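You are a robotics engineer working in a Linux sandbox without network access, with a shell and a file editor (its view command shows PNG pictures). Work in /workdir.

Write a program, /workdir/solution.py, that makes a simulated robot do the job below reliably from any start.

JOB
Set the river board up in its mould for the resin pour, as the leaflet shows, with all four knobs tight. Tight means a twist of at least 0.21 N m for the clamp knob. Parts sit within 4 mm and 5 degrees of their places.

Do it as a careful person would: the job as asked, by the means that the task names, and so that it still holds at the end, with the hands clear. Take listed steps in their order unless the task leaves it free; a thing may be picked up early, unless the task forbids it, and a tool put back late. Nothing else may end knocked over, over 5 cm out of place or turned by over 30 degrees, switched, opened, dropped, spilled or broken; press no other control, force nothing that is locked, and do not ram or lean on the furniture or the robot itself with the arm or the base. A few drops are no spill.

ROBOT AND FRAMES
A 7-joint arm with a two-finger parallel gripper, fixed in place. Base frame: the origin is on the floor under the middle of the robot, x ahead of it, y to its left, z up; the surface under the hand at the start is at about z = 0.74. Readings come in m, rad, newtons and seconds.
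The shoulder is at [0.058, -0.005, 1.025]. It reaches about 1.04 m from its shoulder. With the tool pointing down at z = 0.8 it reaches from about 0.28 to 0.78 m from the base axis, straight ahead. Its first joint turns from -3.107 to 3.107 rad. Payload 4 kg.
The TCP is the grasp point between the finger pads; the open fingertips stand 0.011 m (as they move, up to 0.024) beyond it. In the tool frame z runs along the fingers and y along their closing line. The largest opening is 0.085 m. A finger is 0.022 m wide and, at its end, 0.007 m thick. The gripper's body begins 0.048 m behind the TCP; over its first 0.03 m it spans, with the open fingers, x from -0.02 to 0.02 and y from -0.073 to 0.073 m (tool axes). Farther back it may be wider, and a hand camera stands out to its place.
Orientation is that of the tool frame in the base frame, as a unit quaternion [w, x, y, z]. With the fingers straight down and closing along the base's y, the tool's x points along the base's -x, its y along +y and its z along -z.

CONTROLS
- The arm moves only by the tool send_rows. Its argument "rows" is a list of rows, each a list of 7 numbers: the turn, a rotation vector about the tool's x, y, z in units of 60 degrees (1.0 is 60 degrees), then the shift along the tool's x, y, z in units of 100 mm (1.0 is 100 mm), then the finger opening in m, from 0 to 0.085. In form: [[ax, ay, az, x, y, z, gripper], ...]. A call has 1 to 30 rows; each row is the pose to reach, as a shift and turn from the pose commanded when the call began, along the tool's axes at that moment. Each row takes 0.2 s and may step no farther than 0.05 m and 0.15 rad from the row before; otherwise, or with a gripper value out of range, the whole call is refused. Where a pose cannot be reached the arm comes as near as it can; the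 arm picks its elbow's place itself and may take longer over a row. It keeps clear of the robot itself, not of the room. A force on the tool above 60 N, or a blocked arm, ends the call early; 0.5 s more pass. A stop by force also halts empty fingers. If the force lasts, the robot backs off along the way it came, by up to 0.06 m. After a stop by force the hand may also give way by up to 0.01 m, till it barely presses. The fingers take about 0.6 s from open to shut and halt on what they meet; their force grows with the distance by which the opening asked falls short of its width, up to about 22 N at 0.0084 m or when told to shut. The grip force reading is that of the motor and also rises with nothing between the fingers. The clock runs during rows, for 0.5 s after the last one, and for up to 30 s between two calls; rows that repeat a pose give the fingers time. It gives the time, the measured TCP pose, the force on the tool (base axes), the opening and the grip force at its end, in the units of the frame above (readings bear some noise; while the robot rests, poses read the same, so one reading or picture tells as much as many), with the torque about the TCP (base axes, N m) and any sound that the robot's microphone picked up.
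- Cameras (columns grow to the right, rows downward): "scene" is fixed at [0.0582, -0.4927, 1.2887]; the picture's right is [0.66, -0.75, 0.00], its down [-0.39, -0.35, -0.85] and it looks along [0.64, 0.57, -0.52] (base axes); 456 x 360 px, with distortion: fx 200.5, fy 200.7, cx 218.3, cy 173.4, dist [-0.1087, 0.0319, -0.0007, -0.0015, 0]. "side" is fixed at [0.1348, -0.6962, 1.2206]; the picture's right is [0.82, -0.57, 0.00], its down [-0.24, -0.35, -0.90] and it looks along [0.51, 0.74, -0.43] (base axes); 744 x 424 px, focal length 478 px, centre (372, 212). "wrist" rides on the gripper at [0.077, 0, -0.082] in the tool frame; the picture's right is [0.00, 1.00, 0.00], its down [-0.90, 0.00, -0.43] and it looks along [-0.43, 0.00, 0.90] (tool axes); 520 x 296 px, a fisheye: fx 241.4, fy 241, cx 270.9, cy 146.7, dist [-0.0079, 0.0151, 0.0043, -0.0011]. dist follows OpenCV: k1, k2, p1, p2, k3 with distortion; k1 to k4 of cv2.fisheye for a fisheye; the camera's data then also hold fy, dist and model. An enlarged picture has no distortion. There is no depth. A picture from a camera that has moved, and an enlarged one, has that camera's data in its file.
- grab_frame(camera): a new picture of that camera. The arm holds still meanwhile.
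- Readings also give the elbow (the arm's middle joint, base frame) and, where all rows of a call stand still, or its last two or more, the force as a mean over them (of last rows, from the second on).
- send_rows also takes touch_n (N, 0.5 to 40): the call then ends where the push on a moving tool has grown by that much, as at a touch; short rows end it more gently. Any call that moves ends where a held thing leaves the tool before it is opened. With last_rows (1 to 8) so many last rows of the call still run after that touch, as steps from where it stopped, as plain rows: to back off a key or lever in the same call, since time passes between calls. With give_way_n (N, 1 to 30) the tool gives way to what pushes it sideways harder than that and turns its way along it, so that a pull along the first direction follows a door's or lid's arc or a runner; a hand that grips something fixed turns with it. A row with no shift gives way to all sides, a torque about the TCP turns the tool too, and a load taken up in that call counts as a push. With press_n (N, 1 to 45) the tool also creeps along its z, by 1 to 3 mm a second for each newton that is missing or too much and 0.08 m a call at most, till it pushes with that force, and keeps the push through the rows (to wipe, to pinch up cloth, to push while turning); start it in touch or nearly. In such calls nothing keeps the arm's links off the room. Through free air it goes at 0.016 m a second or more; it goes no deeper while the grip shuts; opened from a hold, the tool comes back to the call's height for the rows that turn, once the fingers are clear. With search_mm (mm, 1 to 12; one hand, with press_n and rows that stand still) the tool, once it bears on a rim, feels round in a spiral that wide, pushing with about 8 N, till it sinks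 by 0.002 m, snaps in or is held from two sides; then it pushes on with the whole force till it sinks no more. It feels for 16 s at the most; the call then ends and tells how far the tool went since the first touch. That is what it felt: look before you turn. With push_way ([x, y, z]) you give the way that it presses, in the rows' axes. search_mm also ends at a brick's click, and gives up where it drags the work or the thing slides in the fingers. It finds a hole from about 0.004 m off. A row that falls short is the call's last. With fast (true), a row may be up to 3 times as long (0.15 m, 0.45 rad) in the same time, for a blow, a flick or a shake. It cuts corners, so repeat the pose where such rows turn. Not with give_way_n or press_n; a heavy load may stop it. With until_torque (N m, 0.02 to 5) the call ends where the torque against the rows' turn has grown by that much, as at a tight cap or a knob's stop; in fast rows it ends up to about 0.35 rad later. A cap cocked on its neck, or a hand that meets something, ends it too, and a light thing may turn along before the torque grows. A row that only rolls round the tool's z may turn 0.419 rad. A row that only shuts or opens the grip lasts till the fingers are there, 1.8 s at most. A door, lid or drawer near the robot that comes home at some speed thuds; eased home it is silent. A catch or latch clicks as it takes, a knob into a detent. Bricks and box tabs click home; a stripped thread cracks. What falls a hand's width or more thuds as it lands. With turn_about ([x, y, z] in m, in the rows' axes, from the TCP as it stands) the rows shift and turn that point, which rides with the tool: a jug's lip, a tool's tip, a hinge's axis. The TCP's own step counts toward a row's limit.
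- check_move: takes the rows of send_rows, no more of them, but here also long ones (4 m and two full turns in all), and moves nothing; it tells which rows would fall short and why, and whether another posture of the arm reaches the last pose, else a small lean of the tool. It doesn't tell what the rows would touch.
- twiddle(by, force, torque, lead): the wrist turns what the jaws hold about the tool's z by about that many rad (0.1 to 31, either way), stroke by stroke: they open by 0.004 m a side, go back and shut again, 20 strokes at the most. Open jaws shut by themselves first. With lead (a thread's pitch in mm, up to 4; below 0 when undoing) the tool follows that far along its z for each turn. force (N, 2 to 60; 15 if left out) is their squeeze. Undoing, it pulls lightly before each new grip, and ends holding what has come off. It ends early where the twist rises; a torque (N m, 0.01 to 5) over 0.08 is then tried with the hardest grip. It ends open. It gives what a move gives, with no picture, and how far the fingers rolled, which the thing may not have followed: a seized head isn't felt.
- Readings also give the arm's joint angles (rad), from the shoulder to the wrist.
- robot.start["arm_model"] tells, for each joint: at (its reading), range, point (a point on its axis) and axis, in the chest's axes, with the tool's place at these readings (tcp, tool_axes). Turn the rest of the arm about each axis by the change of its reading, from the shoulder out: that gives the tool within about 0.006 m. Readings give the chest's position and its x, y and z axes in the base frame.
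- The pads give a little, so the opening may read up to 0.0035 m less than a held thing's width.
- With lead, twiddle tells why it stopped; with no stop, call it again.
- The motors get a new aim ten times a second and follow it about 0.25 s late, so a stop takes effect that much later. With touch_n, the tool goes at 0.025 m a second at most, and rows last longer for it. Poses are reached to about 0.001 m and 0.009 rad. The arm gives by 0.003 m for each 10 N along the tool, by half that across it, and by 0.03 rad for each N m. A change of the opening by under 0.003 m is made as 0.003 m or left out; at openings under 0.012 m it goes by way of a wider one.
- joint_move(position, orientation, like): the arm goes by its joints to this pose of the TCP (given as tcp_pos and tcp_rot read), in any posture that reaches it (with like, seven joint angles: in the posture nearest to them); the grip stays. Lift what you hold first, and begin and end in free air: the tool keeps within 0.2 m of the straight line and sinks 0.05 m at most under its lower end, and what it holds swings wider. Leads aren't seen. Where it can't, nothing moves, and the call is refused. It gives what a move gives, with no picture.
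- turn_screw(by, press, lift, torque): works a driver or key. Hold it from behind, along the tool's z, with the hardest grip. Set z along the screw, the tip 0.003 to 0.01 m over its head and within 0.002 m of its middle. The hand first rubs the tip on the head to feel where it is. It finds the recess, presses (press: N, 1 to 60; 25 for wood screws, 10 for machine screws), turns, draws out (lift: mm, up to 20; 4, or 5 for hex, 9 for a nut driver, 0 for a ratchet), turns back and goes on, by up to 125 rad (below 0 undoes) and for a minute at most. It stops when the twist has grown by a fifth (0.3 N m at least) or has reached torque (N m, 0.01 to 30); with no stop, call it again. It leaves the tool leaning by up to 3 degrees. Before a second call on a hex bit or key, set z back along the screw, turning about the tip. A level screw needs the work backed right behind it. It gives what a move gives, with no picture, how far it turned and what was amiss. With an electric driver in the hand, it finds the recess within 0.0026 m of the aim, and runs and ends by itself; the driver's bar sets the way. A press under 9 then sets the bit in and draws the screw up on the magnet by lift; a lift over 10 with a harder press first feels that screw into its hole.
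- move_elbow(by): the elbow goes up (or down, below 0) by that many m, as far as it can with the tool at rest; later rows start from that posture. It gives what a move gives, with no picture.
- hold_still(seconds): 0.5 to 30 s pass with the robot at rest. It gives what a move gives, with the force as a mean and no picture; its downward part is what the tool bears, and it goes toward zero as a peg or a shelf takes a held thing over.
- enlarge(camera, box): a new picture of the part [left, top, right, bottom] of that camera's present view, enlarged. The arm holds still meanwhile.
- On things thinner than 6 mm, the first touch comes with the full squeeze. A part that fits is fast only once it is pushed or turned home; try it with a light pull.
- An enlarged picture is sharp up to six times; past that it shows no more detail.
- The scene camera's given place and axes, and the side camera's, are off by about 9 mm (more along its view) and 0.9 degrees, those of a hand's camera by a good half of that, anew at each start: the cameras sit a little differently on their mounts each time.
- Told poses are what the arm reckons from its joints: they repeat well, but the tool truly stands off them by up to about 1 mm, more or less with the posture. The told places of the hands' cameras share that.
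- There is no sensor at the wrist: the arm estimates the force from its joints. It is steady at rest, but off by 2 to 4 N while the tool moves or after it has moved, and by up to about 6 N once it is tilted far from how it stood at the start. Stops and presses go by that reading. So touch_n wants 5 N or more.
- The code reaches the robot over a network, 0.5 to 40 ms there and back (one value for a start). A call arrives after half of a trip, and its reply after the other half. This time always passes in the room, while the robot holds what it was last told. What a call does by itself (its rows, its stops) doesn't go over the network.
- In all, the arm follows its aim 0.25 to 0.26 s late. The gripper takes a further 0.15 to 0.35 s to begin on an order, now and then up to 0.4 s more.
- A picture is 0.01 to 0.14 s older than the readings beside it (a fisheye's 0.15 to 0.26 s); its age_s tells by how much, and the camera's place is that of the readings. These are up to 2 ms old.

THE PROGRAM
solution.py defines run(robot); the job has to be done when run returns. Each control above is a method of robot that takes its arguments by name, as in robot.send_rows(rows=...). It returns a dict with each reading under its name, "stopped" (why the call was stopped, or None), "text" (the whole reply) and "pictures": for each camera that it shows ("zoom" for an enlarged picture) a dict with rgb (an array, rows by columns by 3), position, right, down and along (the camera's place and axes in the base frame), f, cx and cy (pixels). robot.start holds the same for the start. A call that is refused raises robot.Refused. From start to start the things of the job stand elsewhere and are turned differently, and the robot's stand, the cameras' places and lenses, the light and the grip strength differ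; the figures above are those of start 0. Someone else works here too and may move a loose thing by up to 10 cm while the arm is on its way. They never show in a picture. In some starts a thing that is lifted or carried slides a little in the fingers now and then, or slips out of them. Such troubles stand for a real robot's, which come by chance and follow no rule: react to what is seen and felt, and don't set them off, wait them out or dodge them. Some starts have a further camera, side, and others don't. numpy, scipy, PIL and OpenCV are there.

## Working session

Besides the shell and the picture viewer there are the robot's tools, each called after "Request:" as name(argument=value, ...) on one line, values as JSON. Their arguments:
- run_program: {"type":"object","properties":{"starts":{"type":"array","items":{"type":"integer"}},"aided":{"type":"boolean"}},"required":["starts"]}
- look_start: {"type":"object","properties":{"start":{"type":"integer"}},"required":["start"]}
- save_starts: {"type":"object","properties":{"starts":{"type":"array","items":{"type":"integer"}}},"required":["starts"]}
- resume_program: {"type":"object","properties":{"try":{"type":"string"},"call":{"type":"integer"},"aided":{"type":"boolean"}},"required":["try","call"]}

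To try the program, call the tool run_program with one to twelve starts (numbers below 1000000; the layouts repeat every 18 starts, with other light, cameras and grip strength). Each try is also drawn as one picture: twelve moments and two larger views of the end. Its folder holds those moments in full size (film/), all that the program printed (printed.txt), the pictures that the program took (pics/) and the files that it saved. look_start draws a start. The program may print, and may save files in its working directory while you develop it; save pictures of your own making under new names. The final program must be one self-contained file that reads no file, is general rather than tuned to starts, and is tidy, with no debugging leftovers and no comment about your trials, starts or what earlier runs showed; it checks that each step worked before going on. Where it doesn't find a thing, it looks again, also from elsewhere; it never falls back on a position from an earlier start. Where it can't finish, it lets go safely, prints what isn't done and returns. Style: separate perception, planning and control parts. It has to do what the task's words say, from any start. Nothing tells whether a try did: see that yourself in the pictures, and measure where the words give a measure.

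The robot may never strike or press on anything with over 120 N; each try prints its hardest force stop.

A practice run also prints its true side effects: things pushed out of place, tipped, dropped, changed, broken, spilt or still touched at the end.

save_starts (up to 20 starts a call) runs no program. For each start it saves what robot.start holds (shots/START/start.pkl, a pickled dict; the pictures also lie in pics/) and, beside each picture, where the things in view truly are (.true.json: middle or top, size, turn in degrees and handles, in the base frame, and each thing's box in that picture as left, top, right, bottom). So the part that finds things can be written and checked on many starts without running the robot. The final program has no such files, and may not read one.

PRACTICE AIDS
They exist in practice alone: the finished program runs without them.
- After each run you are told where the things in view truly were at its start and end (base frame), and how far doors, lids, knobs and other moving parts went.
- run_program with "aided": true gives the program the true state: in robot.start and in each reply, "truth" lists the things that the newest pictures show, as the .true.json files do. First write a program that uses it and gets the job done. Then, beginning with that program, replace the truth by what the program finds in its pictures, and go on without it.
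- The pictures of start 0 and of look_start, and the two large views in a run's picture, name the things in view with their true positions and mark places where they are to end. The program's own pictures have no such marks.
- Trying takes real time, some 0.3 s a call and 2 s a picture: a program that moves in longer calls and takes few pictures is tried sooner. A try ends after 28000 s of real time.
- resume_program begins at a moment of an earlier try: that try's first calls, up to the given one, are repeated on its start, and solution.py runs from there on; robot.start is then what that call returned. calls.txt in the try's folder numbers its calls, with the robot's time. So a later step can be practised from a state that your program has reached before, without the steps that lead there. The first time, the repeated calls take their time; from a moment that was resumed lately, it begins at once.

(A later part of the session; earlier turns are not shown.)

```bash
cd /workdir && cat src/4_sight.py
```

```text
PLAUSIBLE, DOUBTFUL, GOOD = 0.35, 0.45, 0.6      # qualities of a match
TABLE_HEIGHT, TRAY_HEIGHT = 0.74, 0.008
WORK_AREA = ((0.12, -0.65), (0.98, 0.92))


@dataclass(eq=False)
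class Thing(Body):
    """A body of some kind, with the quality (0 to 1) of the match that gave its pose."""
    kind: Kind
    quality: float = 0
    setbacks: int = 0            # how often it couldn't be taken

    @property
    def is_on_end(self):
        return self.top - self.bottom > 0.06

    def overlaps(self, other, depth=4 * MM):
        if np.linalg.norm(self.position - other.position) > self.shape.radius + other.shape.radius:
            return False
        middles = carry(self.pose, self.shape.face_points - depth * self.shape.face_normals)
        return (other.distance(middles, 0) < 0).mean() > 0.1


def distinct(found, others, least=PLAUSIBLE):
    """The finds of at least that quality that overlap neither a better one nor one of the others, best first."""
    chosen = []
    for thing in sorted(found, key=lambda thing: -thing.quality):
        if thing.quality > least and not any(thing.overlaps(other) for other in others + chosen):
            chosen.append(thing)
    return chosen


def resting(kind, up, support):
    """The pose at x = y = 0 of a thing that lies on a level support with that direction up."""
    frame = align(up, Z)
    frame[2, 3] = support - carry(frame, kind.shape.corners)[:, 2].min()
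    return frame


class Plan:
    """How a resting thing looks from straight above, at the height that holds most of its outline."""

    def __init__(self, kind, up):
        shape, frame = kind.shape, resting(kind, up, 0)
        facing = shape.edge_faces @ up > 0.02
        drawn = (facing[:, 0] != facing[:, 1]) | (shape.is_mark & facing[:, 0])
        points, ways = carry(frame, shape.edge_points[drawn]), shape.edge_ways[drawn] @ frame[:3, :3].T
        heights = np.sort(points[:, 2])
        crowd = (np.abs(heights - heights[:, None]) < 4 * MM).sum(1)
        self.level = heights[np.argmax(crowd > 0.9 * crowd.max())]
        near = (np.abs(points[:, 2] - self.level) < 16 * MM) & (np.abs(ways[:, 2]) < 0.7)
        self.edges = points[near] @ (1, 1j, 0)
        self.slants = np.exp(2j * np.angle(ways[near] @ (1, 1j, 0)))
        faces = carry(frame, shape.face_points[shape.face_normals @ up > 0.3])
        self.inside = faces[np.abs(faces[:, 2] - self.level) < 16 * MM] @ (1, 1j, 0)
        around = np.concatenate([self.edges + side * 6 * MM * np.sqrt(-self.slants) for side in (1, -1)])
        self.outside = around[np.abs(around[:, None] - faces @ (1, 1j, 0)).min(1) > 5.5 * MM]
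        self.cell = max(2 * MM, shape.radius / 55)
        repeats = any(np.allclose(turn[:3, :3] @ up, up) and np.trace(turn) < 0.01 for turn in kind.same)
        span = np.pi if repeats or kind is LONG_WALL else 2 * np.pi
        count = 1 if kind.is_round and abs(up[2]) > 0.9 else int(span * shape.radius / (2 * self.cell)) + 1
        self.yaws = np.arange(count) * span / count

    def spectra(self, yaw, size):
        """The Fourier transforms of its edge and colour masks when it is turned by yaw."""
        masks = np.zeros((3, *size), np.float32)
        slants = self.slants * np.exp(2j * yaw) / len(self.edges)
        for layer, points, values in ((0, self.edges, slants.real), (1, self.edges, slants.imag),
                                      (2, self.inside, 0.8 / len(self.inside)),
                                      (2, self.outside, -0.3 / len(self.outside))):
            cells = -points * np.exp(1j * yaw) / self.cell
            np.add.at(masks[layer], (np.round(cells.real).astype(int), np.round(cells.imag).astype(int)), values)
        return fft.rfft2(masks)


class Sight:
    """Finds things in views and measures their poses in the robot's base frame."""

    def __init__(self, table):
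        self.mount = TOLD_MOUNT
        self.table = table
        self.top = np.float32([(0, -1), (1.2, -1), (1.2, 1), (0, 1)])      # the outline of the table's top
        self.plans = {}

    def camera(self, view):
        return view.tool @ self.mount

    def sighting(self, view, body, others):
        """The view, the body's shape, and what may hide the body, in the camera's frame."""
        back, eye = inverse(self.camera(view)), self.camera(view)[:3, 3]
        way, length = unit(body.position - eye), np.linalg.norm(body.position - eye)
        hiders = [part.moved(inverse(self.mount)) for part in gripper(view.opening)]
        for other in others:
            nearest = eye + way * np.clip((other.position - eye) @ way, 0, length)
            if other is not body and np.linalg.norm(other.position - nearest) < other.shape.radius + body.shape.radius:
                hiders.append(other.moved(back))
        return view, body.shape, hiders

    def outline(self, view, body, others):
        return Outline(view, body.moved(inverse(self.camera(view))), self.sighting(view, body, others)[2], 2)

    def best_outline(self, views, body, others):
        return max((self.outline(view, body, others) for view in views), key=lambda outline: outline.share)

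    def best_views(self, body, views, others, count=1):
        """The views that show the body best."""
        worth = [self.outline(view, body, others).share ** 2 / np.linalg.norm(body.position - self.camera(view)[:3, 3])
                 for view in views]
        return [views[i] for i in np.argsort(worth)[::-1][:count] if worth[i] > 0]

    def colour_match(self, view, thing, hiders):
        shape, body = thing.shape, thing.moved(inverse(self.camera(view)))
        rays = unit(inverse(body.pose)[:3, 3] - shape.face_points)
        chosen = np.flatnonzero((rays * shape.face_normals).sum(1) > 0.3)
        chosen = chosen[::len(chosen) // 150 + 1]
        chosen = chosen[in_sight(view, carry(body.pose, shape.face_points[chosen]), [body, *hiders])]
        if not len(chosen):
            return 0
        pixels = view.project(carry(body.pose, shape.face_points[chosen]))
        return likeness(sample(view.image, pixels[None])[0], shape.face_colours[chosen]).mean()

    def refine(self, kind, guess, views, others, doubt, axes=np.eye(3), shown=0.15):
        """Fits a thing to the views. doubt: how far off the guess may be, along and about the axes.
        shown: how much of its outline one of the views should show."""
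        body = Body(kind.shape, guess)
        sightings = [self.sighting(view, body, others) for view in views]
        backs = [inverse(self.camera(view)) for view in views]
        scale = max(view.focal / np.linalg.norm(carry(back, body.position)) for view, back in zip(views, backs))
        span = np.clip(2 * scale * np.hypot(max(doubt[:3]), 0.5 * max(doubt[3:]) * kind.shape.radius), 3, 40)
        step, outlines = match_edges(sightings, lambda x: [back @ nudge(guess, x, axes) for back in backs], doubt, span)
        thing = Thing(kind.shape, nudge(guess, step, axes), kind)
        shares = np.array([outline.share for outline in outlines])
        edges = shares @ [outline.score() for outline in outlines] / max(shares.sum(), 0.01)
        colour = self.colour_match(views[shares.argmax()], thing, sightings[shares.argmax()][2])
        thing.quality = edges * min(1, 0.3 + 1.4 * colour) * min(1, shares.max() / shown) ** 2
        return thing

    def levels_under(self, body, others):
        """The heights of the table and of the other things' tops beneath a body, the likeliest first."""
        points = np.vstack([body.cloud()[::7], np.tile(body.position, (len(body.shape.cloud) // 7, 1))])
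        heights = np.full(len(points), self.table)
        for other in others:
            top = other.position[2] if other.kind is BASE else other.top
            if other.kind is not LEAFLET:
                over = other.distance(points * (1, 1, 0) + (0, 0, top - MM), 0) < 0
                heights[over] = np.maximum(heights[over], top)
        levels, counts = np.unique(heights.round(3), return_counts=True)
        return levels[np.argsort(-counts)[:2]]

    def is_borne(self, body, others, play=5 * MM):
        """Whether a body rests on the table, or on a tray or another thing."""
        cloud = body.cloud()
        height = cloud[:, 2].min() - self.table
        if height < -play or cv2.pointPolygonTest(self.top, body.position[:2].tolist(), True) < -3 * MM:
            return False
        return height < TRAY_HEIGHT + play or any(other.distance(cloud[::3] - play * Z, 0).min() < 0 for other in others)

    def settle(self, kind, guess, views, others, off=4 * MM, thorough=False):
        """Fits a thing that lies about near the guess. It counts as level unless a tilt fits clearly better."""
        def best_of(starts, doubt, own_axes=False):
            fits = [self.refine(kind, start, views, others, doubt, start[:3, :3] if own_axes else np.eye(3), 0.6)
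                    for start in starts]
            for thing in fits:
                if kind in KIT and thing.quality > PLAUSIBLE:
                    is_sunk = any(thing.overlaps(other) for other in others if other.kind in TRAYS)
                    thing.quality *= (0.8 if is_sunk else 1) * (1 if self.is_borne(thing, others) else 0.5)
            return max(fits, key=lambda thing: thing.quality)

        up = max(kind.rests + (X, -X), key=lambda rest: guess[2, :3] @ rest) if kind in KIT else kind.rests[0]
        if kind.is_round and abs(guess[2, 2]) < 0.7:
            up = unit(guess[2, :3] * (1, 1, 0))
        level = align(guess[:3, :3] @ up, Z) @ pose(guess[:3, :3])
        height = resting(kind, up, 0)[2, 3]
        supports = self.levels_under(Body(kind.shape, guess), others) if kind in KIT else [guess[2, 3] - height]
        lookalikes = [HALF_TURN["z"]] if kind is LONG_WALL else [spin(np.pi * up)] if kind is KNOB else []
        starts = [shift((*guess[:2, 3], support + height)) @ level @ turn
                  for support in supports for turn in (np.eye(4), *lookalikes)]
        swing = 0.2 if kind.is_round else 1.5 * off / kind.shape.radius
        flat = best_of(starts, (off, off, 0.5 * MM if kind in KIT else off, 0.002, 0.002, swing))
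        if kind not in KIT or (len(supports) == 1 and flat.quality > GOOD and not thorough):
            return flat
        starts = [flat.pose, guess]
        if kind.is_round:
            tilts = ((25, 60), (55, 45), (90, 30), (120, 60)) if thorough else ((25, 90),)
            starts += [spin(tilt * DEG * spin(way * DEG * Z)[:3, 0], flat.position)
                       for tilt, step in tilts for way in range(0, 360, step)]
        elif thorough and flat.quality < GOOD:
            starts += [flat.pose @ spin(roll * DEG * X) for roll in (-25, -12, 12, 25)]
            starts += [shift(0.01 * Z) @ flat.pose @ spin(side * 0.015 / kind.shape.radius * Y) for side in (-1, 1)]
        pitch = 0.2 if kind.is_round else 5 * MM / kind.shape.radius
        tilted = best_of(starts, (off, off, off, 0.2 if kind.is_round else 0.1, pitch, pitch), own_axes=True)
        return tilted if tilted.quality > flat.quality + 0.08 else flat

    def ground_map(self, views, grid, colour):
        """Edge directions and the likeness of a colour at the points of a level grid."""
        total, weight = np.zeros((3, *grid.shape[:2]), np.float32), np.full(grid.shape[:2], 1e-9, np.float32)
        for view in views:
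            points = carry(inverse(self.camera(view)), grid).astype(np.float32)
            pixels = view.project(points)
            fingers = np.zeros(view.image.shape[:2], np.float32)
            for part in gripper(view.opening):
                hull = cv2.convexHull(view.project(carry(inverse(self.mount), part.corners())).astype(np.int32))
                cv2.fillConvexPoly(fingers, hull, 1)
            seen = ndimage.binary_erosion(view.shows(points) & (sample(fingers, pixels) == 0), iterations=2)
            image = sample(view.image, pixels)
            dy, dx = (cv2.Scharr(image, cv2.CV_32F, *order) / 32 for order in ((1, 0), (0, 1)))
            across = np.stack([(dy ** 2 - dx ** 2).sum(2), -2 * (dx * dy).sum(2)])
            power = np.hypot(*across) + 1e-6
            strength = clarity(np.sqrt(power) / (cv2.blur(image.mean(2), (3, 3)) + 20) / 2)
            trust = seen / (points ** 2).sum(2) ** 2
            total += trust * np.concatenate([across / power * strength, likeness(image, colour)[None]])
            weight += trust
        return total / weight

    def find_top(self, views):
        """Takes the largest stretch of wood at the table's height for the table's top, which is a rectangle."""
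        xs, ys = np.arange(0, 1.2, 0.005), np.arange(-1, 1, 0.005)
        grid = np.stack(np.broadcast_arrays(xs[:, None], ys, self.table), -1)
        wood = ndimage.binary_opening(self.ground_map(views, grid, PALE_WOOD)[2] > 0.2, iterations=2)
        labels, _ = ndimage.label(ndimage.binary_dilation(wood, iterations=10))
        if wood.sum() > 4000:
            largest = wood & (labels == np.bincount(labels[wood]).argmax())
            self.top = cv2.boxPoints(cv2.minAreaRect(grid[largest][:, :2].astype(np.float32)))

    def candidates(self, kind, up, views, area, support):
        """The poses within an area (low and high corner) where the thing's plan matches, best first."""
        plan = self.plans.get((kind, tuple(up))) or self.plans.setdefault((kind, tuple(up)), Plan(kind, up))
        low = np.array(area[0]) - kind.shape.radius
        size = [fft.next_fast_len(int(n), True) for n in (np.array(area[1]) + kind.shape.radius - low) / plan.cell]
        xs, ys = (start + np.arange(n) * plan.cell for start, n in zip(low, size))
        grid = np.stack(np.broadcast_arrays(xs[:, None], ys, support + plan.level), -1)
        ground = fft.rfft2(self.ground_map(views, grid, kind.shape.colour).astype(np.float32))
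        best, yaws = np.zeros(size), np.zeros(size)
        for yaw in plan.yaws:
            match = fft.irfft2((ground * plan.spectra(yaw, size)).sum(0), size)
            yaws[match > best] = yaw
            best = np.maximum(best, match)
        peaks = [(i, j) for i, j in np.argwhere((best == ndimage.maximum_filter(best, 9)) & (best > 0.4))
                 if cv2.pointPolygonTest(self.top, (xs[i], ys[j]), True) > -3 * MM]
        return [shift((xs[i], ys[j], 0)) @ spin(yaws[i, j] * Z) @ resting(kind, up, support)
                for i, j in sorted(peaks, key=lambda peak: -best[peak])[:60]]

    def search(self, kind, views, area, others, count, supports=(4 * MM,), shunned=()):
        """Up to count things of a kind, apart from the others and from the shunned finds, best first."""
        found, taken = [], [thing for thing in (*others, *shunned) if thing.kind not in TRAYS]

        def fits(guesses, thorough=False):
            for guess in guesses:
                body = Thing(kind.shape, guess, kind)
                known = [thing for thing in others + found if thing.kind in KIT and thing.quality > GOOD]
                if self.is_borne(body, others, 0.012) and not any(body.overlaps(other) for other in known):
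                    seeing = self.best_views(body, views, others, 1 if self.mount is TOLD_MOUNT else 3)
                    if seeing:
                        yield self.settle(kind, guess, seeing, others, thorough=thorough)

        for support, up in itertools.product(supports, kind.rests):
            guesses = self.candidates(kind, up, views, area, self.table + support)
            for tried, thing in enumerate(itertools.islice(fits(guesses), 2 * count + 2 + 6 // len(supports))):
                found.append(thing)
                if tried > count and len(distinct(found, taken, GOOD)) >= count:
                    break
            if len(distinct(found, taken, GOOD)) >= count:
                break
        else:
            poor = [thing.pose for thing in distinct(found, taken, 0.1)[:count + 2] if thing.quality <= GOOD]
            found += list(fits(poor, thorough=True))
        return distinct(found, taken)[:count]

    def search_fixture(self, kinds, count, support, views, others):
        """Large things on the table that come in these kinds. Their edges are faint or partly
        covered, so a poor match will do."""
        found = []
        for guess in self.candidates(kinds[0], kinds[0].rests[0], views, WORK_AREA, self.table + support)[:count + 3]:
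            seeing = self.best_views(Body(kinds[0].shape, guess), views, others, 4)
            for kind, off in itertools.product(kinds if seeing else (), (4 * MM, 12 * MM)):
                rough = self.refine(kind, guess, seeing, others, (off, off, 1e-6, 1e-6, 1e-6, 4 * off))
                found.append(self.refine(kind, rough.pose, seeing, others, (3 * MM, 3 * MM, 1e-6, 1e-6, 1e-6, 0.01)))
        return distinct(found, others, PLAUSIBLE / 2)[:count]

    def calibrate(self, base, base_view, finger_view):
        """Measures where the camera sits on the hand, from the fingers and from the level base."""
        pads, backs = gripper(finger_view.opening)[:2], gripper(finger_view.opening)[2:]

        def finger_sightings():
            return [(finger_view, pad.shape, [part.moved(inverse(self.mount)) for part in backs]) for pad in pads]

        def finger_poses(step):
            return [inverse(nudge(self.mount, step)) @ pad.pose for pad in pads]

        def all_poses(step):
            return finger_poses(step[:6]) + [inverse(base_view.tool @ nudge(self.mount, step[:6]))
                                             @ nudge(base.pose, step[6:])]

        def finger_fit(depth):
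            self.mount = TOLD_MOUNT @ shift(depth * MM * Z)
            for off, span in ((6 * MM, 45), (3 * MM, 12)):
                step, outlines = match_edges(finger_sightings(), finger_poses, [off] * 3 + [0.004] * 3, span)
                self.mount = nudge(self.mount, step)
            return min(outline.score() for outline in outlines), self.mount

        self.mount = max(map(finger_fit, (0, 12, -12)), key=lambda fit: fit[0])[1]
        base = self.refine(BASE, base.pose, [base_view], [], [6 * MM] * 3 + [0.012, 0.012, 0.02])
        base.pose = levelled(base.pose)
        for span in (10, 3):
            doubt = [2 * MM] * 3 + [0.01] * 3 + [4 * MM] * 3 + [1e-6, 1e-6, 0.01]
            step, outlines = match_edges(finger_sightings() + [self.sighting(base_view, base, [])], all_poses, doubt, span)
            self.mount, base.pose = nudge(self.mount, step[:6]), nudge(base.pose, step[6:])
        self.table = base.bottom
        base.quality = min(outline.score() for outline in outlines)
        return base

    def in_hand(self, held, view):
        """Fits a held thing (tool frame), which may have slid or swung between the pads."""
        def fit(slide, swing, doubt):
            grip = shift(fingertip(view.opening) * Z - 8 * MM * Z)
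            guess = view.tool @ shift(slide) @ grip @ spin(swing * DEG * Y) @ inverse(grip) @ held.pose
            return self.refine(held.kind, guess, [view], [], doubt, view.tool[:3, :3])

        def merit(thing):
            return thing.quality - np.dot(apart(thing.pose, view.tool @ held.pose), (8, 0.3))

        def best_of(slides, swings):
            return max((fit(np.array(slide) * MM, swing, (2 * MM, 0.7 * MM, 3 * MM, 0.005, 0.04, 0.012))
                        for swing in swings for slide in slides), key=merit)

        best = fit((0, 0, 0), 0, (0.4 * MM, 0.5 * MM, 0.7 * MM, 0.003, 0.004, 0.012))
        if best.quality < 0.8:
            slid = best_of(((0, 0, 0), (0, 0, 7), (8, 0, 3), (-8, 0, 3)), (0, 7, -7, 15, -15, 25, -25))
            ray = unit(best.position - self.camera(view)[:3, 3])      # one view tells little about a shift along it
            if merit(slid) > best.quality + 0.08 + min(40 * abs((slid.position - best.position) @ ray), 0.17):
                best = slid
        if best.quality < 0.55:
            slid = best_of([-drop * view.tool[2, :3] for drop in (7, 14, 21, 28)], (0, 10, -10, 20, -20, 35, -35))
            if slid.quality > max(best.quality + 0.15, 0.55):
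                best = slid
        return Thing(held.shape, inverse(view.tool) @ best.pose, held.kind, best.quality)


class Scene:
    """What is known of the things on the table. The mould's base is fixed; rejected holds the finds
    that turned out to be false or of no use, so that a search doesn't bring them up again."""

    def __init__(self):
        self.sight = Sight(TABLE_HEIGHT)
        self.base = None
        self.fixtures, self.loose, self.rejected, self.placed = [], [], [], {}

    def things(self, without=None):
        every = [self.base, *self.fixtures, *self.loose, *self.placed.values()]
        return [thing for thing in every if thing is not None and thing is not without]

    def loose_of(self, kind):
        return [thing for thing in self.loose if thing.kind is kind]

    def missing(self, kind):
        return kind.count - sum(thing.kind is kind for thing in self.things())

    def reject(self, thing):
        if thing in self.loose:
            self.loose.remove(thing)
        self.rejected.append(thing)

    def readmit(self):
        """Forgets what was rejected, and takes the better finds back where a part is still missing."""
        for thing in distinct(self.rejected, [*self.loose, *self.placed.values()], DOUBTFUL):
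            if self.missing(thing.kind) > 0:
                self.loose.append(replace(thing, setbacks=0))
        self.rejected = []

    def is_on_mould(self, thing):
        return self.base.shape.solids[0].outline_distance(carry(inverse(self.base.pose), thing.position[None]))[0] < 0

    def search_fixtures(self, views):
        """Finds the table's top, the base, the leaflet and the trays."""
        self.sight.find_top(views)
        self.fixtures = []
        if self.base is None:
            self.base = next(iter(self.sight.search(BASE, views, WORK_AREA, [], 1, (0,))), None)
        for kinds, count, support in (([LEAFLET], 1, 4 * MM), (TRAYS, 2, 0)):
            self.fixtures += self.sight.search_fixture(kinds, count, support, views, self.things())

    def search_parts(self, views, area=WORK_AREA, kinds=KIT, supports=(4 * MM,), least=PLAUSIBLE):
        """Finds the parts that aren't accounted for."""
        for kind in kinds:
            if self.missing(kind) > 0:
                shunned = [thing for thing in self.rejected if thing.kind is kind]
                found = self.sight.search(kind, views, area, self.things(), self.missing(kind), supports, shunned)
                self.loose += [thing for thing in found if thing.quality > least]

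    def search_near(self, position, kind, views):
        """Looks for a part that was moved or dropped, also on top of other things."""
        area = (position[:2] - 0.18, position[:2] + 0.18)
        self.search_parts(views, area, [kind], np.array([4, 22, 42, 60]) * MM, DOUBTFUL)

    def review(self, views, wanted=None):
        """Measures the wanted part anew and checks that the other loose parts in view are where they were."""
        gone = []
        for thing in list(self.loose):
            others = self.things(thing)
            best = self.sight.best_outline(views, thing, others)
            if thing is wanted or (best.share > 0.5 and best.score() < GOOD):
                found = self.sight.settle(thing.kind, thing.pose, views, others, thorough=thing is wanted)
                thing.pose, thing.quality = found.pose, found.quality
                if thing.quality < (DOUBTFUL / 2 if thing.is_on_end else DOUBTFUL):      # end-on, little of it shows
                    self.loose.remove(thing)
                    gone.append(thing)
        for thing in gone:
            self.search_near(thing.position, thing.kind, views)

    def measure_guides(self, slot, views, held=()):
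        """Measures anew the base with its studs, and the parts that guide another into its slot."""
        for thing in [self.base, *{self.placed[guide] for guide in self.guides(slot)}]:
            doubt = (0.7 * MM, 0.7 * MM, 0.1 * MM, 1e-6, 1e-6, 0.003)
            found = self.sight.refine(thing.kind, thing.pose, views, [*self.things(thing), *held], doubt)
            if found.quality > DOUBTFUL:
                thing.pose = found.pose

    def guides(self, slot):
        """The filled slot that guides each end of a part."""
        options = [other for other in self.placed if other.kind in slot.guides]
        return [min(options, key=lambda other: Body(other.kind.shape, other.pose).distance(end[None], 1)[0])
                for end in ends_of(slot)] if options else []

    def goal(self, slot):
        """Where a part belongs, going by the base and by the parts that guide its ends.
        Nothing confines a pad, so it goes midway between the two."""
        goal, guides = self.base.pose @ slot.pose, self.guides(slot)
        if not guides:
            return goal
        first, last = (carry(self.placed[guide].pose @ inverse(guide.pose), end) * (1, 1, 0)
                       for guide, end in zip(guides, ends_of(slot)))
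        guided = pose(align(goal[:3, 0], unit(last - first))[:3, :3] @ goal[:3, :3], (first + last) / 2 + goal[2, 3] * Z)
        return blend(goal, guided, 0.5) if slot.kind is PAD else guided

    def entry(self, slot, share=1):
        """Where a part is set down: short of its place by the stroke that follows, or by a share of it."""
        return shift(-share * self.base.pose[:3, :3] @ slot.stroke) @ self.goal(slot)

    def find_at(self, slot, views):
        """The best match of a slot's part at its place, or else somewhere along its stroke."""
        others = self.things(self.placed.get(slot))
        tilt = 0.002 if slot.kind is PAD else min(0.5 * MM / slot.kind.shape.radius, 0.015)
        best = None
        for share, off in itertools.product((0, 0.35, 0.7, 1) if slot.stroke.any() else (0,), (1.5 * MM, 4 * MM)):
            doubt = (off, off, off / 2, tilt, tilt, 10 * off)
            thing = self.sight.refine(slot.kind, self.entry(slot, share), views, others, doubt)
            if best is None or thing.quality > best.quality + 0.05:
                best = thing
        return best

    def in_slot(self, slot, thing):
        """Of the poses in which a part looks as it does, the one that is turned least from the slot's."""
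        place = self.base.pose @ slot.pose
        return min((thing.pose @ turn for turn in slot.kind.same), key=lambda like: apart(like, place)[1])

    def shortfall(self, slot, thing):
        """How much of its stroke a part that lies in a slot still has to go; None if it doesn't lie in it."""
        like = inverse(self.base.pose) @ self.in_slot(slot, thing)
        place = blend(slot.pose, inverse(self.base.pose) @ self.goal(slot), 0.5)
        turned = np.arccos(min(like[2, 2], 1)) if slot.kind.is_round else apart(like, place)[1]
        miss, way = (place - like)[:3, 3], unit(slot.stroke)
        miss[2] = min(miss[2], 0)                # it can't be lower than its place
        ahead = np.clip(miss @ way, 0, slot.stroke @ way + 3 * MM)
        x, y, z = miss - ahead * way
        return ahead if thing.quality > PLAUSIBLE and max(np.hypot(x, y), abs(z)) < 3 * MM and turned < 4 * DEG else None

    def audit(self, views):
        """Checks the slabs and pads that no key or bar holds yet; one that has been shifted counts as loose again."""
        holders = [part for part in self.placed.values() if part.kind in (KEY, BAR)]
        for slot, part in list(self.placed.items()):
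            if part.kind not in (*SLABS, PAD) or any(other.distance(part.cloud(), 0.01).min() < 3 * MM for other in holders):
                continue
            best = self.sight.best_outline(views, part, self.things(part))
            if best.share > 0.5 and best.score() < GOOD:
                found = self.find_at(slot, views)
                if self.is_home(slot, found):
                    self.claim(slot, found)
                else:
                    del self.placed[slot]
                    self.search_near(part.position, part.kind, views)

    def is_home(self, slot, thing):
        shortfall = self.shortfall(slot, thing)
        return shortfall is not None and shortfall < 2.5 * MM

    def claim(self, slot, thing):
        """Records a part as placed."""
        like = self.in_slot(slot, thing)
        like[2, 3] = self.goal(slot)[2, 3]
        self.placed[slot] = replace(thing, pose=levelled(like))


def ends_of(slot):
    return carry(slot.pose, np.outer((-0.5, 0.5), X) * slot.kind.shape.size[0])
```

```bash
cd /workdir && cat src/5_planning.py
```

```text
# ======================================================================================
# Planning
# ======================================================================================

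DOWN = HALF_TURN["x"]            # the tool pointing down, with its camera ahead
STANDOFF = 0.05                  # how far the hand stays back from a grasp before and after it


class Kinematics:
    """The arm's postures with the elbow up, which leave the third joint at zero."""

    def __init__(self, start):
        model = start["arm_model"]
        chest = frame_of(start["chest axes"], start["chest position"])
        self.readings, self.limits = np.array(model["at"]), np.array(model["range"])
        self.axes = unit(np.array(model["axis"]) @ chest[:3, :3].T)
        self.points = carry(chest, np.array(model["point"]))
        self.tool = chest @ frame_of(model["tool_axes"], model["tcp"])
        self.shoulder, elbow, wrist = self.points[1::2]
        self.wrist = carry(inverse(self.tool), wrist)
        self.reach = np.linalg.norm(elbow - self.shoulder) + np.linalg.norm(wrist - elbow) - 8 * MM

    def forward(self, joints):
        """The tool's pose, and each joint's axis and a point on it."""
        frame, axes, points = np.eye(4), np.empty((7, 3)), np.empty((7, 3))
        for i, turn in enumerate(joints - self.readings):
            axes[i], points[i] = frame[:3, :3] @ self.axes[i], carry(frame, self.points[i])
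            step = spin(self.axes[i] * turn)
            step[:3, 3] = self.points[i] - step[:3, :3] @ self.points[i]
            frame = frame @ step
        return frame @ self.tool, axes, points

    def stretch(self, tool):
        """The vector from the shoulder to the wrist."""
        return carry(tool, self.wrist) - self.shoulder

    def within_reach(self, tool):
        """The pose, drawn in towards the robot as far as the arm needs."""
        out = self.stretch(tool)
        excess = np.hypot(*out[:2]) - np.sqrt(max(self.reach ** 2 - out[2] ** 2, 0.01))
        return shift(-max(excess, 0) * unit(out * (1, 1, 0))) @ tool

    def lean_to_reach(self, tool):
        """The turn about the TCP that brings the wrist within reach."""
        inward = (self.within_reach(tool) - tool)[:3, 3]
        return spin(np.cross(Z, inward) / np.linalg.norm(self.wrist))

    def rest(self, tool):
        """A pose high over the table in the direction of the given one, with all joints far from their limits."""
        bearing = np.arctan2(*(tool[:3, 3] - self.shoulder)[1::-1])
        return spin(bearing * Z, self.shoulder * (1, 1, 0)) @ shift((0.45, 0, TABLE_HEIGHT + 0.38)) @ DOWN

    def solve(self, tool):
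        """The joint angles that come nearest to a pose, and by how much they miss it."""
        out, free = self.stretch(tool), [0, 1, 3, 4, 5]
        bend = 2 * np.arccos(min(np.linalg.norm(out) / self.reach, 0.99))
        lean = np.arccos(unit(out)[2]) - 0.42 * bend
        joints = np.array([np.arctan2(out[1], out[0]), lean, 0, bend, 0, np.pi - lean - bend, 0])
        for _ in range(15):
            frame, axes, points = self.forward(joints)
            miss = np.r_[tool[:3, 3] - frame[:3, 3], 0.3 * (tool[:3, 2] - frame[:3, 2])]
            if np.linalg.norm(miss) < 0.3 * MM:
                break
            rates = np.c_[np.cross(axes, frame[:3, 3] - points), 0.3 * np.cross(axes, frame[:3, 2])][free]
            step = np.linalg.solve(rates @ rates.T + 1e-5 * np.eye(5), rates @ miss)
            joints[free] += step * min(1, 0.5 / np.abs(step).max())
        joints[6] = rotation_vector(inverse(frame) @ tool) @ (axes[6] @ frame[:3, :3])
        return joints, np.linalg.norm(miss)

    def posture(self, tool):
        """The joint angles for a pose, or None where they would come near a limit."""
        if np.linalg.norm(self.stretch(tool)) > self.reach:
            return None
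        joints, miss = self.solve(tool)
        room = np.minimum(joints - self.limits[:, 0], self.limits[:, 1] - joints)
        return joints if miss < MM and room.min() > 0.06 and room[6] > 0.3 and joints[5] > 0.25 else None


class Obstacles:
    """Bodies to keep clear of, on the table's top."""

    def __init__(self, bodies, table):
        self.clouds = [body.cloud() for body in bodies]
        self.lows, self.highs = (np.array([end(cloud, 0) for cloud in self.clouds]) for end in (np.min, np.max))
        self.table = table

    def clearance(self, bodies, frame, enough):
        """How far bodies that ride on a frame stay from the obstacles, up to enough."""
        gap = enough
        for body in bodies:
            body = body.moved(frame)
            corners = body.corners()
            gap = min(gap, corners[:, 2].min() - self.table)
            low, high = corners.min(0) - max(gap, 0), corners.max(0) + max(gap, 0)
            for i in np.flatnonzero(((self.lows < high) & (self.highs > low)).all(1)):
                near = self.clouds[i][((self.clouds[i] > low) & (self.clouds[i] < high)).all(1)]
                gap = body.distance(near, max(gap, 0)).min(initial=gap)
        return gap

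    def top_near(self, body, margin):
        """The height of the highest obstacle that a body would pass if it went straight up or down."""
        outline = cv2.minAreaRect(body.corners()[:, :2].astype(np.float32))
        frame = inverse(spin(outline[2] * DEG * Z, (*outline[0], 0)))
        points = carry(frame, np.vstack(self.clouds))
        return points[(np.abs(points[:, :2]) < np.divide(outline[1], 2) + margin).all(1), 2].max(initial=self.table)


@dataclass(eq=False)
class Grasp:
    """The tool's pose in a held thing's frame, the thing's width there and how deep it sits."""
    tool: np.ndarray
    width: float
    bite: float
    cost: float


@functools.cache
def grasps(kind):
    """All the ways to hold a thing of a kind."""
    found = []
    closings = [turn[:3, 1] for turn in ROUND] if kind.is_round else [Y, -Y, Z, -Z]
    for closing, hold, angle in itertools.product(closings, kind.holds, range(0, 360, 15)):
        way = spin(angle * DEG * closing)[:3, :3] @ (Z if kind.is_round else X)
        frame = frame_of([np.cross(closing, way), closing, way], hold * MM * X)
        points = carry(inverse(frame), kind.shape.cloud)
        for depth in np.array([5, 0, -5, -7.5]) * MM:
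            between = points[(np.abs(points[:, 0]) < 11 * MM) & (points[:, 2] < depth)]
            bite = depth - between[np.abs(between[:, 0]) < 3 * MM, 2].min(initial=depth)
            if 6.5 * MM < bite < 45 * MM:
                low, high = between[:, 1].min(), between[:, 1].max()
                tool = frame @ shift((0, (low + high) / 2, depth - fingertip(high - low)))
                off_middle = abs(hold) / (10 if kind is KEY and abs(closing[1]) > 0.5 else 50)
                shallow = max(0, 18 - bite / MM)
                found.append(Grasp(tool, high - low, bite, off_middle + shallow * (0.1 + 0.2 * off_middle)))
    return found


@dataclass(eq=False)
class Pickup:
    """A grasp with the tool's pose (in the thing's frame) and the opening at which the fingers close."""
    grasp: Grasp
    tool: np.ndarray
    opening: float
    cost: float


@dataclass(eq=False)
class Transfer:
    """A pickup, the pose to bring the thing to (its slot, if final), and the opening at which to leave it there."""
    pickup: Pickup
    goal: np.ndarray
    opening: float
    cost: float
    is_final: bool = False


@dataclass(eq=False)
class Drag:
    """The pose of the shut fingers on top of a thing, and how far they slide it from there."""
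    tool: np.ndarray
    stroke: np.ndarray


def lean_of(tool):
    return np.arccos(np.clip(-tool[2, 2], -1, 1))


def upward(thing):
    """Which of its own axes a thing has up, by the first name that its symmetry allows."""
    if thing.kind.is_round and abs(thing.pose[2, 2]) < 0.7:
        return X
    axes = (Z, X, -X, Y, -Y, -Z)
    up = max(axes, key=lambda axis: thing.pose[2, :3] @ axis)
    return next(axis for axis in axes if any(turn[:3, :3] @ up @ axis > 0.9 for turn in thing.kind.same))


def next_rests(up):
    """The directions that a quarter turn in the hand should bring up, on the way to z up."""
    return (Z,) if up[2] > 0.9 or abs(up[0]) > 0.9 else (X, -X)


class Planner:
    """Chooses grasps, places, viewpoints and routes among the things of the scene."""

    def __init__(self, start, scene):
        self.arm, self.scene = Kinematics(start), scene
        self.column = Body(COLUMN, shift(self.arm.shoulder))

    def obstacles(self, without=None, extra=()):
        """The things of the scene. The fingertips may graze a tray, so these count as a little lower."""
        bodies = [thing.moved(shift(-1.5 * MM * Z * (thing.kind in TRAYS))) for thing in self.scene.things(without)]
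        return Obstacles([*bodies, *extra, self.column], self.scene.sight.table)

    def route(self, start, roll, end, bodies, obstacles):
        """Poses that lead from start to end (the last joint now at roll), as low as is safe; or None."""
        first, last = self.arm.solve(start)[0], self.arm.solve(end)[0]
        first[6] += 2 * np.pi * np.round((roll - first[6]) / (2 * np.pi))
        count = int(max(apart(start, end)[0] / 0.02, np.abs(last - first).max() / 0.06)) + 4
        shares = np.linspace(0, 1, count + 1)[1:-1]
        frames = [self.arm.forward(first + share * (last - first))[0] for share in shares]
        for frame, share in zip(frames, shares):
            frame[2, 3] = start[2, 3] + share * (end[2, 3] - start[2, 3])
        gaps = [max(obstacles.clearance(bodies, frame, 0.02), 0) - 2 * MM for frame in (start, end)]
        needs = [min(0.02, *(gap + 0.1 * apart(frame, other)[0] for gap, other in zip(gaps, (start, end))))
                 for frame in frames]
        most_bend = max(self.arm.limits[5, 1], first[5]) + 0.02
        for rise, pull in ((0, 0), (2, 0), (4, 0), (7, 0), (10, 0), (5, 8), (10, 8), (15, 0), (15, 10), (25, 15)):
            path = [self.arm.within_reach(shift(bulge * (rise * Z - pull * unit(frame[:3, 3] * (1, 1, 0)))) @ frame)
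                    for frame, bulge in zip(frames, 0.01 * np.sqrt(np.sin(np.pi * shares)))]
            if (all(obstacles.clearance(bodies, frame, need) >= need for frame, need in zip(path, needs))
                    and all(self.arm.solve(frame)[0][5] < most_bend for frame in path[::3])):
                return path + [end]
        return None

    def detour(self, start, roll, end, bodies, obstacles):
        """Like route, but by way of a pose behind the end, or of one high up."""
        behind = [shift(rise * Z) @ end @ shift(-back * Z) for back in (0.06, 0.12) for rise in (0, 0.1, 0.2)]
        aloft = [shift(rise * Z) @ self.arm.rest(spin(turn * DEG * Z) @ end)
                 for turn in (0, 25, -25, 50, -50) for rise in (0, 0.1)]
        for via in behind + aloft:
            joints = self.arm.posture(via)
            if joints is not None and obstacles.clearance(bodies, via, 0.02) >= 0.02:
                last = self.route(via, joints[6], end, bodies, obstacles)
                first = last and self.route(start, roll, via, bodies, obstacles)
                if first:
                    return first + last
        return None

    def viewpoints(self, target, distance, sides, heading, slant, bodies):
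        """Poses, shifted sideways by each of sides, from which the camera sees a target; or None.
        The tool is turned by about heading and leans outwards by about slant (degrees)."""
        out, obstacles = unit((target - self.arm.shoulder) * (1, 1, 0)), self.obstacles()
        options = itertools.product((12, 0, 24, 36, -12), (0, 45, -45, 90, -90, 135, -135), (0, 0.05, 0.1))
        for lean, yaw, extra in sorted(options, key=lambda o: abs(o[0] - slant) + abs(o[1] - heading) / 3 + 400 * o[2]):
            turn = spin(lean * DEG * np.cross(out, Z)) @ spin((np.arctan2(out[1], out[0]) + yaw * DEG) * Z) @ DOWN
            eye = target - (distance + extra) * (turn @ spin(-12 * DEG * Y))[:3, 2]
            tools = [shift(eye) @ turn @ shift(side * Y - TOLD_MOUNT[:3, 3]) for side in sides]
            hidden = any(thing.blocks(eye, target[None])[0] for thing in self.scene.fixtures if thing.kind is LEAFLET)
            if not hidden and all(self.arm.posture(tool) is not None and obstacles.clearance(bodies, tool, 0.02) >= 0.02
                                  for tool in tools):
                return tools
        return None

    def has_reach(self, tool, rise):
        """Whether the arm is long enough for a pose, and to rise and to back off from it."""
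        ends = (tool, shift(rise * Z) @ tool, tool @ shift(-STANDOFF * Z))
        return max(np.linalg.norm(self.arm.stretch(end)) for end in ends) < self.arm.reach

    def strain(self, tool, rise):
        """How awkward a pose is from which the hand must also rise and back off; None if it can't be had."""
        joints = self.arm.posture(tool) if self.has_reach(tool, rise) else None
        if joints is None or self.arm.posture(tool @ shift(-STANDOFF * Z)) is None:
            return None
        return 0.6 * (joints[6] / 2.7) ** 4 + 0.1 * joints[4] ** 2 + max(0.6 - joints[5], 0)

    @staticmethod
    def room(tool, width, gaps, obstacles):
        """The opening that keeps the hand clearest on its way to or from a grasp, and the cost of a tight fit."""
        best, opening = 0.7 * MM, None
        for gap in gaps:
            trial = min(width + 2 * gap * MM, MAX_OPENING)
            clear = 5 * MM
            for back in (fingertip(trial) - fingertip(width), 0.015, 0.03, STANDOFF):
                if clear > best:
                    clear = obstacles.clearance(hand(trial), tool @ shift(-back * Z), clear)
            if clear > best + 0.2 * MM:
                best, opening = clear, trial
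        return opening, 0.12 * (5 - best / MM) ** 2

    def pickups(self, thing, ups, lean, obstacles):
        """Ways to take a thing that let it be set down with one of ups up and the tool leaning by no
        more than lean. The plainest come first. Out of reach, the hand may come at it askew."""
        options = []
        for grasp in grasps(thing.kind):
            leans = [np.arccos(np.clip(-grasp.tool[:3, 2] @ up, -1, 1)) for up in ups
                     if abs(grasp.tool[:3, 1] @ up) < 0.1]
            if min(leans, default=np.pi) > lean + DEG or abs(thing.pose[2, :3] @ grasp.tool[:3, 1]) > 0.65:
                continue
            middle = shift((fingertip(grasp.width) - grasp.bite / 2) * Z)
            for roll in (0,) if thing.kind.is_round else sorted(range(-30, 31, 3), key=abs):
                tool = grasp.tool @ middle @ spin(roll * DEG * X) @ inverse(middle)
                slant = lean_of(thing.pose @ tool)
                if slant < 66 * DEG and self.has_reach(thing.pose @ tool, 0.025):
                    options.append((grasp.cost + 3 * min(leans) + slant + slant ** 2 + abs(roll) / 5, grasp, tool))
                    break
        for cost, grasp, tool in sorted(options, key=lambda option: option[0]):
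            strain = self.strain(thing.pose @ tool, 0.025)
            if strain is not None:
                opening, tight = self.room(thing.pose @ tool, grasp.width, (11, 7, 4.5, 2.5), obstacles)
                if opening:
                    yield Pickup(grasp, tool, opening, cost + strain + tight), cost

    def putdown(self, tool, width, lean, rise, obstacles):
        """The opening at which to let go with the tool at that pose (None if it can't be), and the cost."""
        strain = self.strain(tool, rise) if lean_of(tool) < lean + DEG else None
        if strain is None:
            return None, 0
        opening, tight = self.room(tool, width, (5, 3, 2), obstacles)
        return opening, strain + tight

    def allows(self, tool, width):
        """Whether the arm can take a pose, and the hand finds room there."""
        joints, _ = self.arm.solve(tool)
        return (0.15 < joints[5] < 1.95 and np.linalg.norm(self.arm.stretch(tool)) < self.arm.reach + 4 * MM
                and self.obstacles().clearance(hand(width), tool, 0) > -1.5 * MM)

    def transfer(self, thing, goals, lean, rise):
        """The best way to bring a thing to one of the goals in one grasp, or None."""
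        here, there = self.obstacles(), self.obstacles(thing, [Body(thing.shape, goals[0])])
        ups = np.unique(np.round([goal[2, :3] for goal in goals], 3), axis=0)
        known, best = {}, None
        for count, (pickup, least) in enumerate(self.pickups(thing, ups, lean, here)):
            if best and (least > best.cost - 0.3 or count > 40):
                break
            for goal in goals:
                tool = goal @ pickup.grasp.tool
                key = tuple(np.round(tool + 1e-6, 3).flat)
                if key not in known:
                    known[key] = self.putdown(tool, pickup.grasp.width, lean, rise, there)
                opening, cost = known[key]
                if opening and (best is None or pickup.cost + cost < best.cost):
                    best = Transfer(pickup, goal, opening, pickup.cost + cost, is_final=True)
        return best

    def free_spots(self, thing, up):
        """Poses with that direction up on flat, free places that the arm reaches well, the best first."""
        frame = resting(thing.kind, up, 0)
        xs, ys = np.meshgrid(np.arange(0.2, 0.8, 0.02), np.arange(-0.7, 0.7, 0.02))
        spots = np.c_[xs.ravel(), ys.ravel(), np.full(xs.size, self.scene.sight.table + 4 * MM)]
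        rim = np.array([cv2.pointPolygonTest(self.scene.sight.top, spot[:2].tolist(), True) for spot in spots])
        edge = np.min([rim - 0.03] + [np.abs(tray.shape.solids[0].outline_distance(carry(inverse(tray.pose), spots)))
                                      for tray in self.scene.fixtures if tray.kind in TRAYS], axis=0)
        others = np.vstack([other.cloud()[::9, :2] for other in self.scene.things()
                            if other is not thing and other.kind not in TRAYS])
        free = spatial.cKDTree(others).query(spots[:, :2])[0]
        size = np.linalg.norm(carry(frame, thing.shape.corners)[:, :2], axis=1).max()
        radius = np.linalg.norm((spots - self.arm.shoulder)[:, :2], axis=1)
        merit = (np.minimum(free - size, 0.09) + 3 * np.minimum(edge - size, 0.015) + np.minimum(rim, 0.12) / 2
                 - 1.5 * (radius - 0.5) ** 2 - 0.05 * np.linalg.norm(spots - thing.position, axis=1))
        merit[(rim < 0.05) | (free < 0.02) | (edge < 0.01)] = -np.inf
        for _ in range(12):
            spot = spots[np.argmax(merit)]
            if merit.max() > -np.inf:
                merit[np.linalg.norm(spots - spot, axis=1) < 0.05] = -np.inf
                for yaw in range(0, 360, 30):
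                    place = shift(spot * (1, 1, 0)) @ spin(yaw * DEG * Z) @ frame
                    levels = self.scene.sight.levels_under(Body(thing.shape, place), self.scene.things(thing))
                    if len(levels) == 1 and levels[0] < self.scene.sight.table + 0.01:
                        yield shift(levels[0] * Z) @ place

    def spare_place(self, thing, tool, width):
        """A free place for a thing that is held with the tool at that pose in its frame, and the opening."""
        up = max((X, -X, Y, -Y, Z, -Z), key=lambda axis: thing.pose[2, :3] @ axis)
        for place in self.free_spots(thing, up):
            tips = min(pad.moved(place @ tool).bottom for pad in gripper(width)[:2])
            place = shift(max(Body(thing.shape, place).bottom + 4 * MM - tips, 0) * Z) @ place
            there = self.obstacles(extra=[Body(thing.shape, place)])
            opening, cost = self.putdown(place @ tool, width, 61 * DEG, 0.04, there)
            if opening and cost < 1.5:
                return place, opening
        return None

    def staging(self, thing, ups):
        """A way to set a thing down at a free place with one of ups up, from where it can be taken further."""
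        for up in ups:
            pickups = [pickup for pickup, _ in itertools.islice(self.pickups(thing, [up], 61 * DEG, self.obstacles()), 8)]
            options = []
            for place in self.free_spots(thing, up) if pickups else ():
                staged = Thing(thing.shape, place, thing.kind)
                there = self.obstacles(thing, [staged])
                for pickup in sorted(pickups, key=lambda pickup: pickup.cost):
                    opening, cost = self.putdown(place @ pickup.grasp.tool, pickup.grasp.width, 61 * DEG, 0.04, there)
                    if opening:
                        onward = next(self.pickups(staged, next_rests(up), 61 * DEG * (up[2] < 0.9), there), None)
                        if onward:
                            options.append(Transfer(pickup, place, opening, pickup.cost + cost + onward[0].cost))
                        break
                if len(options) > 5:
                    break
            if options:
                return min(options, key=lambda option: option.cost)
        return None

    def touches(self, thing, heading, obstacles):
        """The poses in which the shut fingers rest on top of a thing, from its middle outwards."""
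        cloud = thing.cloud()
        for along, aside, yaw in itertools.product(sorted({0, *thing.kind.holds}, key=abs), (0, 4, -4), (0, 90, 180, 270)):
            spot = carry(shift(thing.position) @ heading, np.array([along, aside, 0]) * MM)
            spot[2] = cloud[np.linalg.norm((cloud - spot)[:, :2], axis=1) < 9 * MM, 2].max(initial=0)
            lean = self.arm.lean_to_reach(shift(spot + (fingertip(0) + STANDOFF) * Z) @ DOWN)
            tool = shift(spot) @ lean @ heading @ spin(yaw * DEG * Z) @ DOWN @ shift(-fingertip(0) * Z)
            if self.arm.posture(tool) is not None and all(
                    obstacles.clearance(hand(0), shift(rise * Z) @ tool, MM) >= MM for rise in (0, 0.02, STANDOFF)):
                yield tool

    def drag(self, thing, ups):
        """A slide that takes a hemmed-in thing to where it can be gripped, or at least elsewhere; or None."""
        around, lift = self.obstacles(thing), 2 * MM * Z
        heading = spin(np.arctan2(thing.pose[1, 0], thing.pose[0, 0]) * Z)
        slack = around.clearance([thing], shift(lift), 0) - 1.5 * MM
        tools = list(itertools.islice(self.touches(thing, heading, around), 4))

        def is_clear(tool, stroke):
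            return (around.clearance([thing], shift(stroke + lift), 0) > slack
                    and around.clearance(hand(0), shift(stroke) @ tool, MM) > 0
                    and self.arm.posture(shift(stroke) @ tool) is not None
                    and cv2.pointPolygonTest(self.scene.sight.top, (thing.position + stroke)[:2].tolist(), True) > 0.03)

        def cost(drag):
            moved, length = thing.moved(shift(drag.stroke)), np.linalg.norm(drag.stroke)
            onward = next(self.pickups(moved, ups, 61 * DEG, self.obstacles(thing, [moved])), None)
            return onward[0].cost + 10 * length if onward else 50 - length

        options = []
        for turn in range(0, 360, 45) if tools and not thing.is_on_end else ():
            strokes = np.outer(np.arange(1, 13) * 0.01, (heading @ spin(turn * DEG * Z))[:3, 0])
            runs = [[Drag(tool, stroke) for stroke in itertools.takewhile(functools.partial(is_clear, tool), strokes)]
                    for tool in tools]
            options += max(runs, key=len)[::-3]
        return min(options, key=cost, default=None)
```

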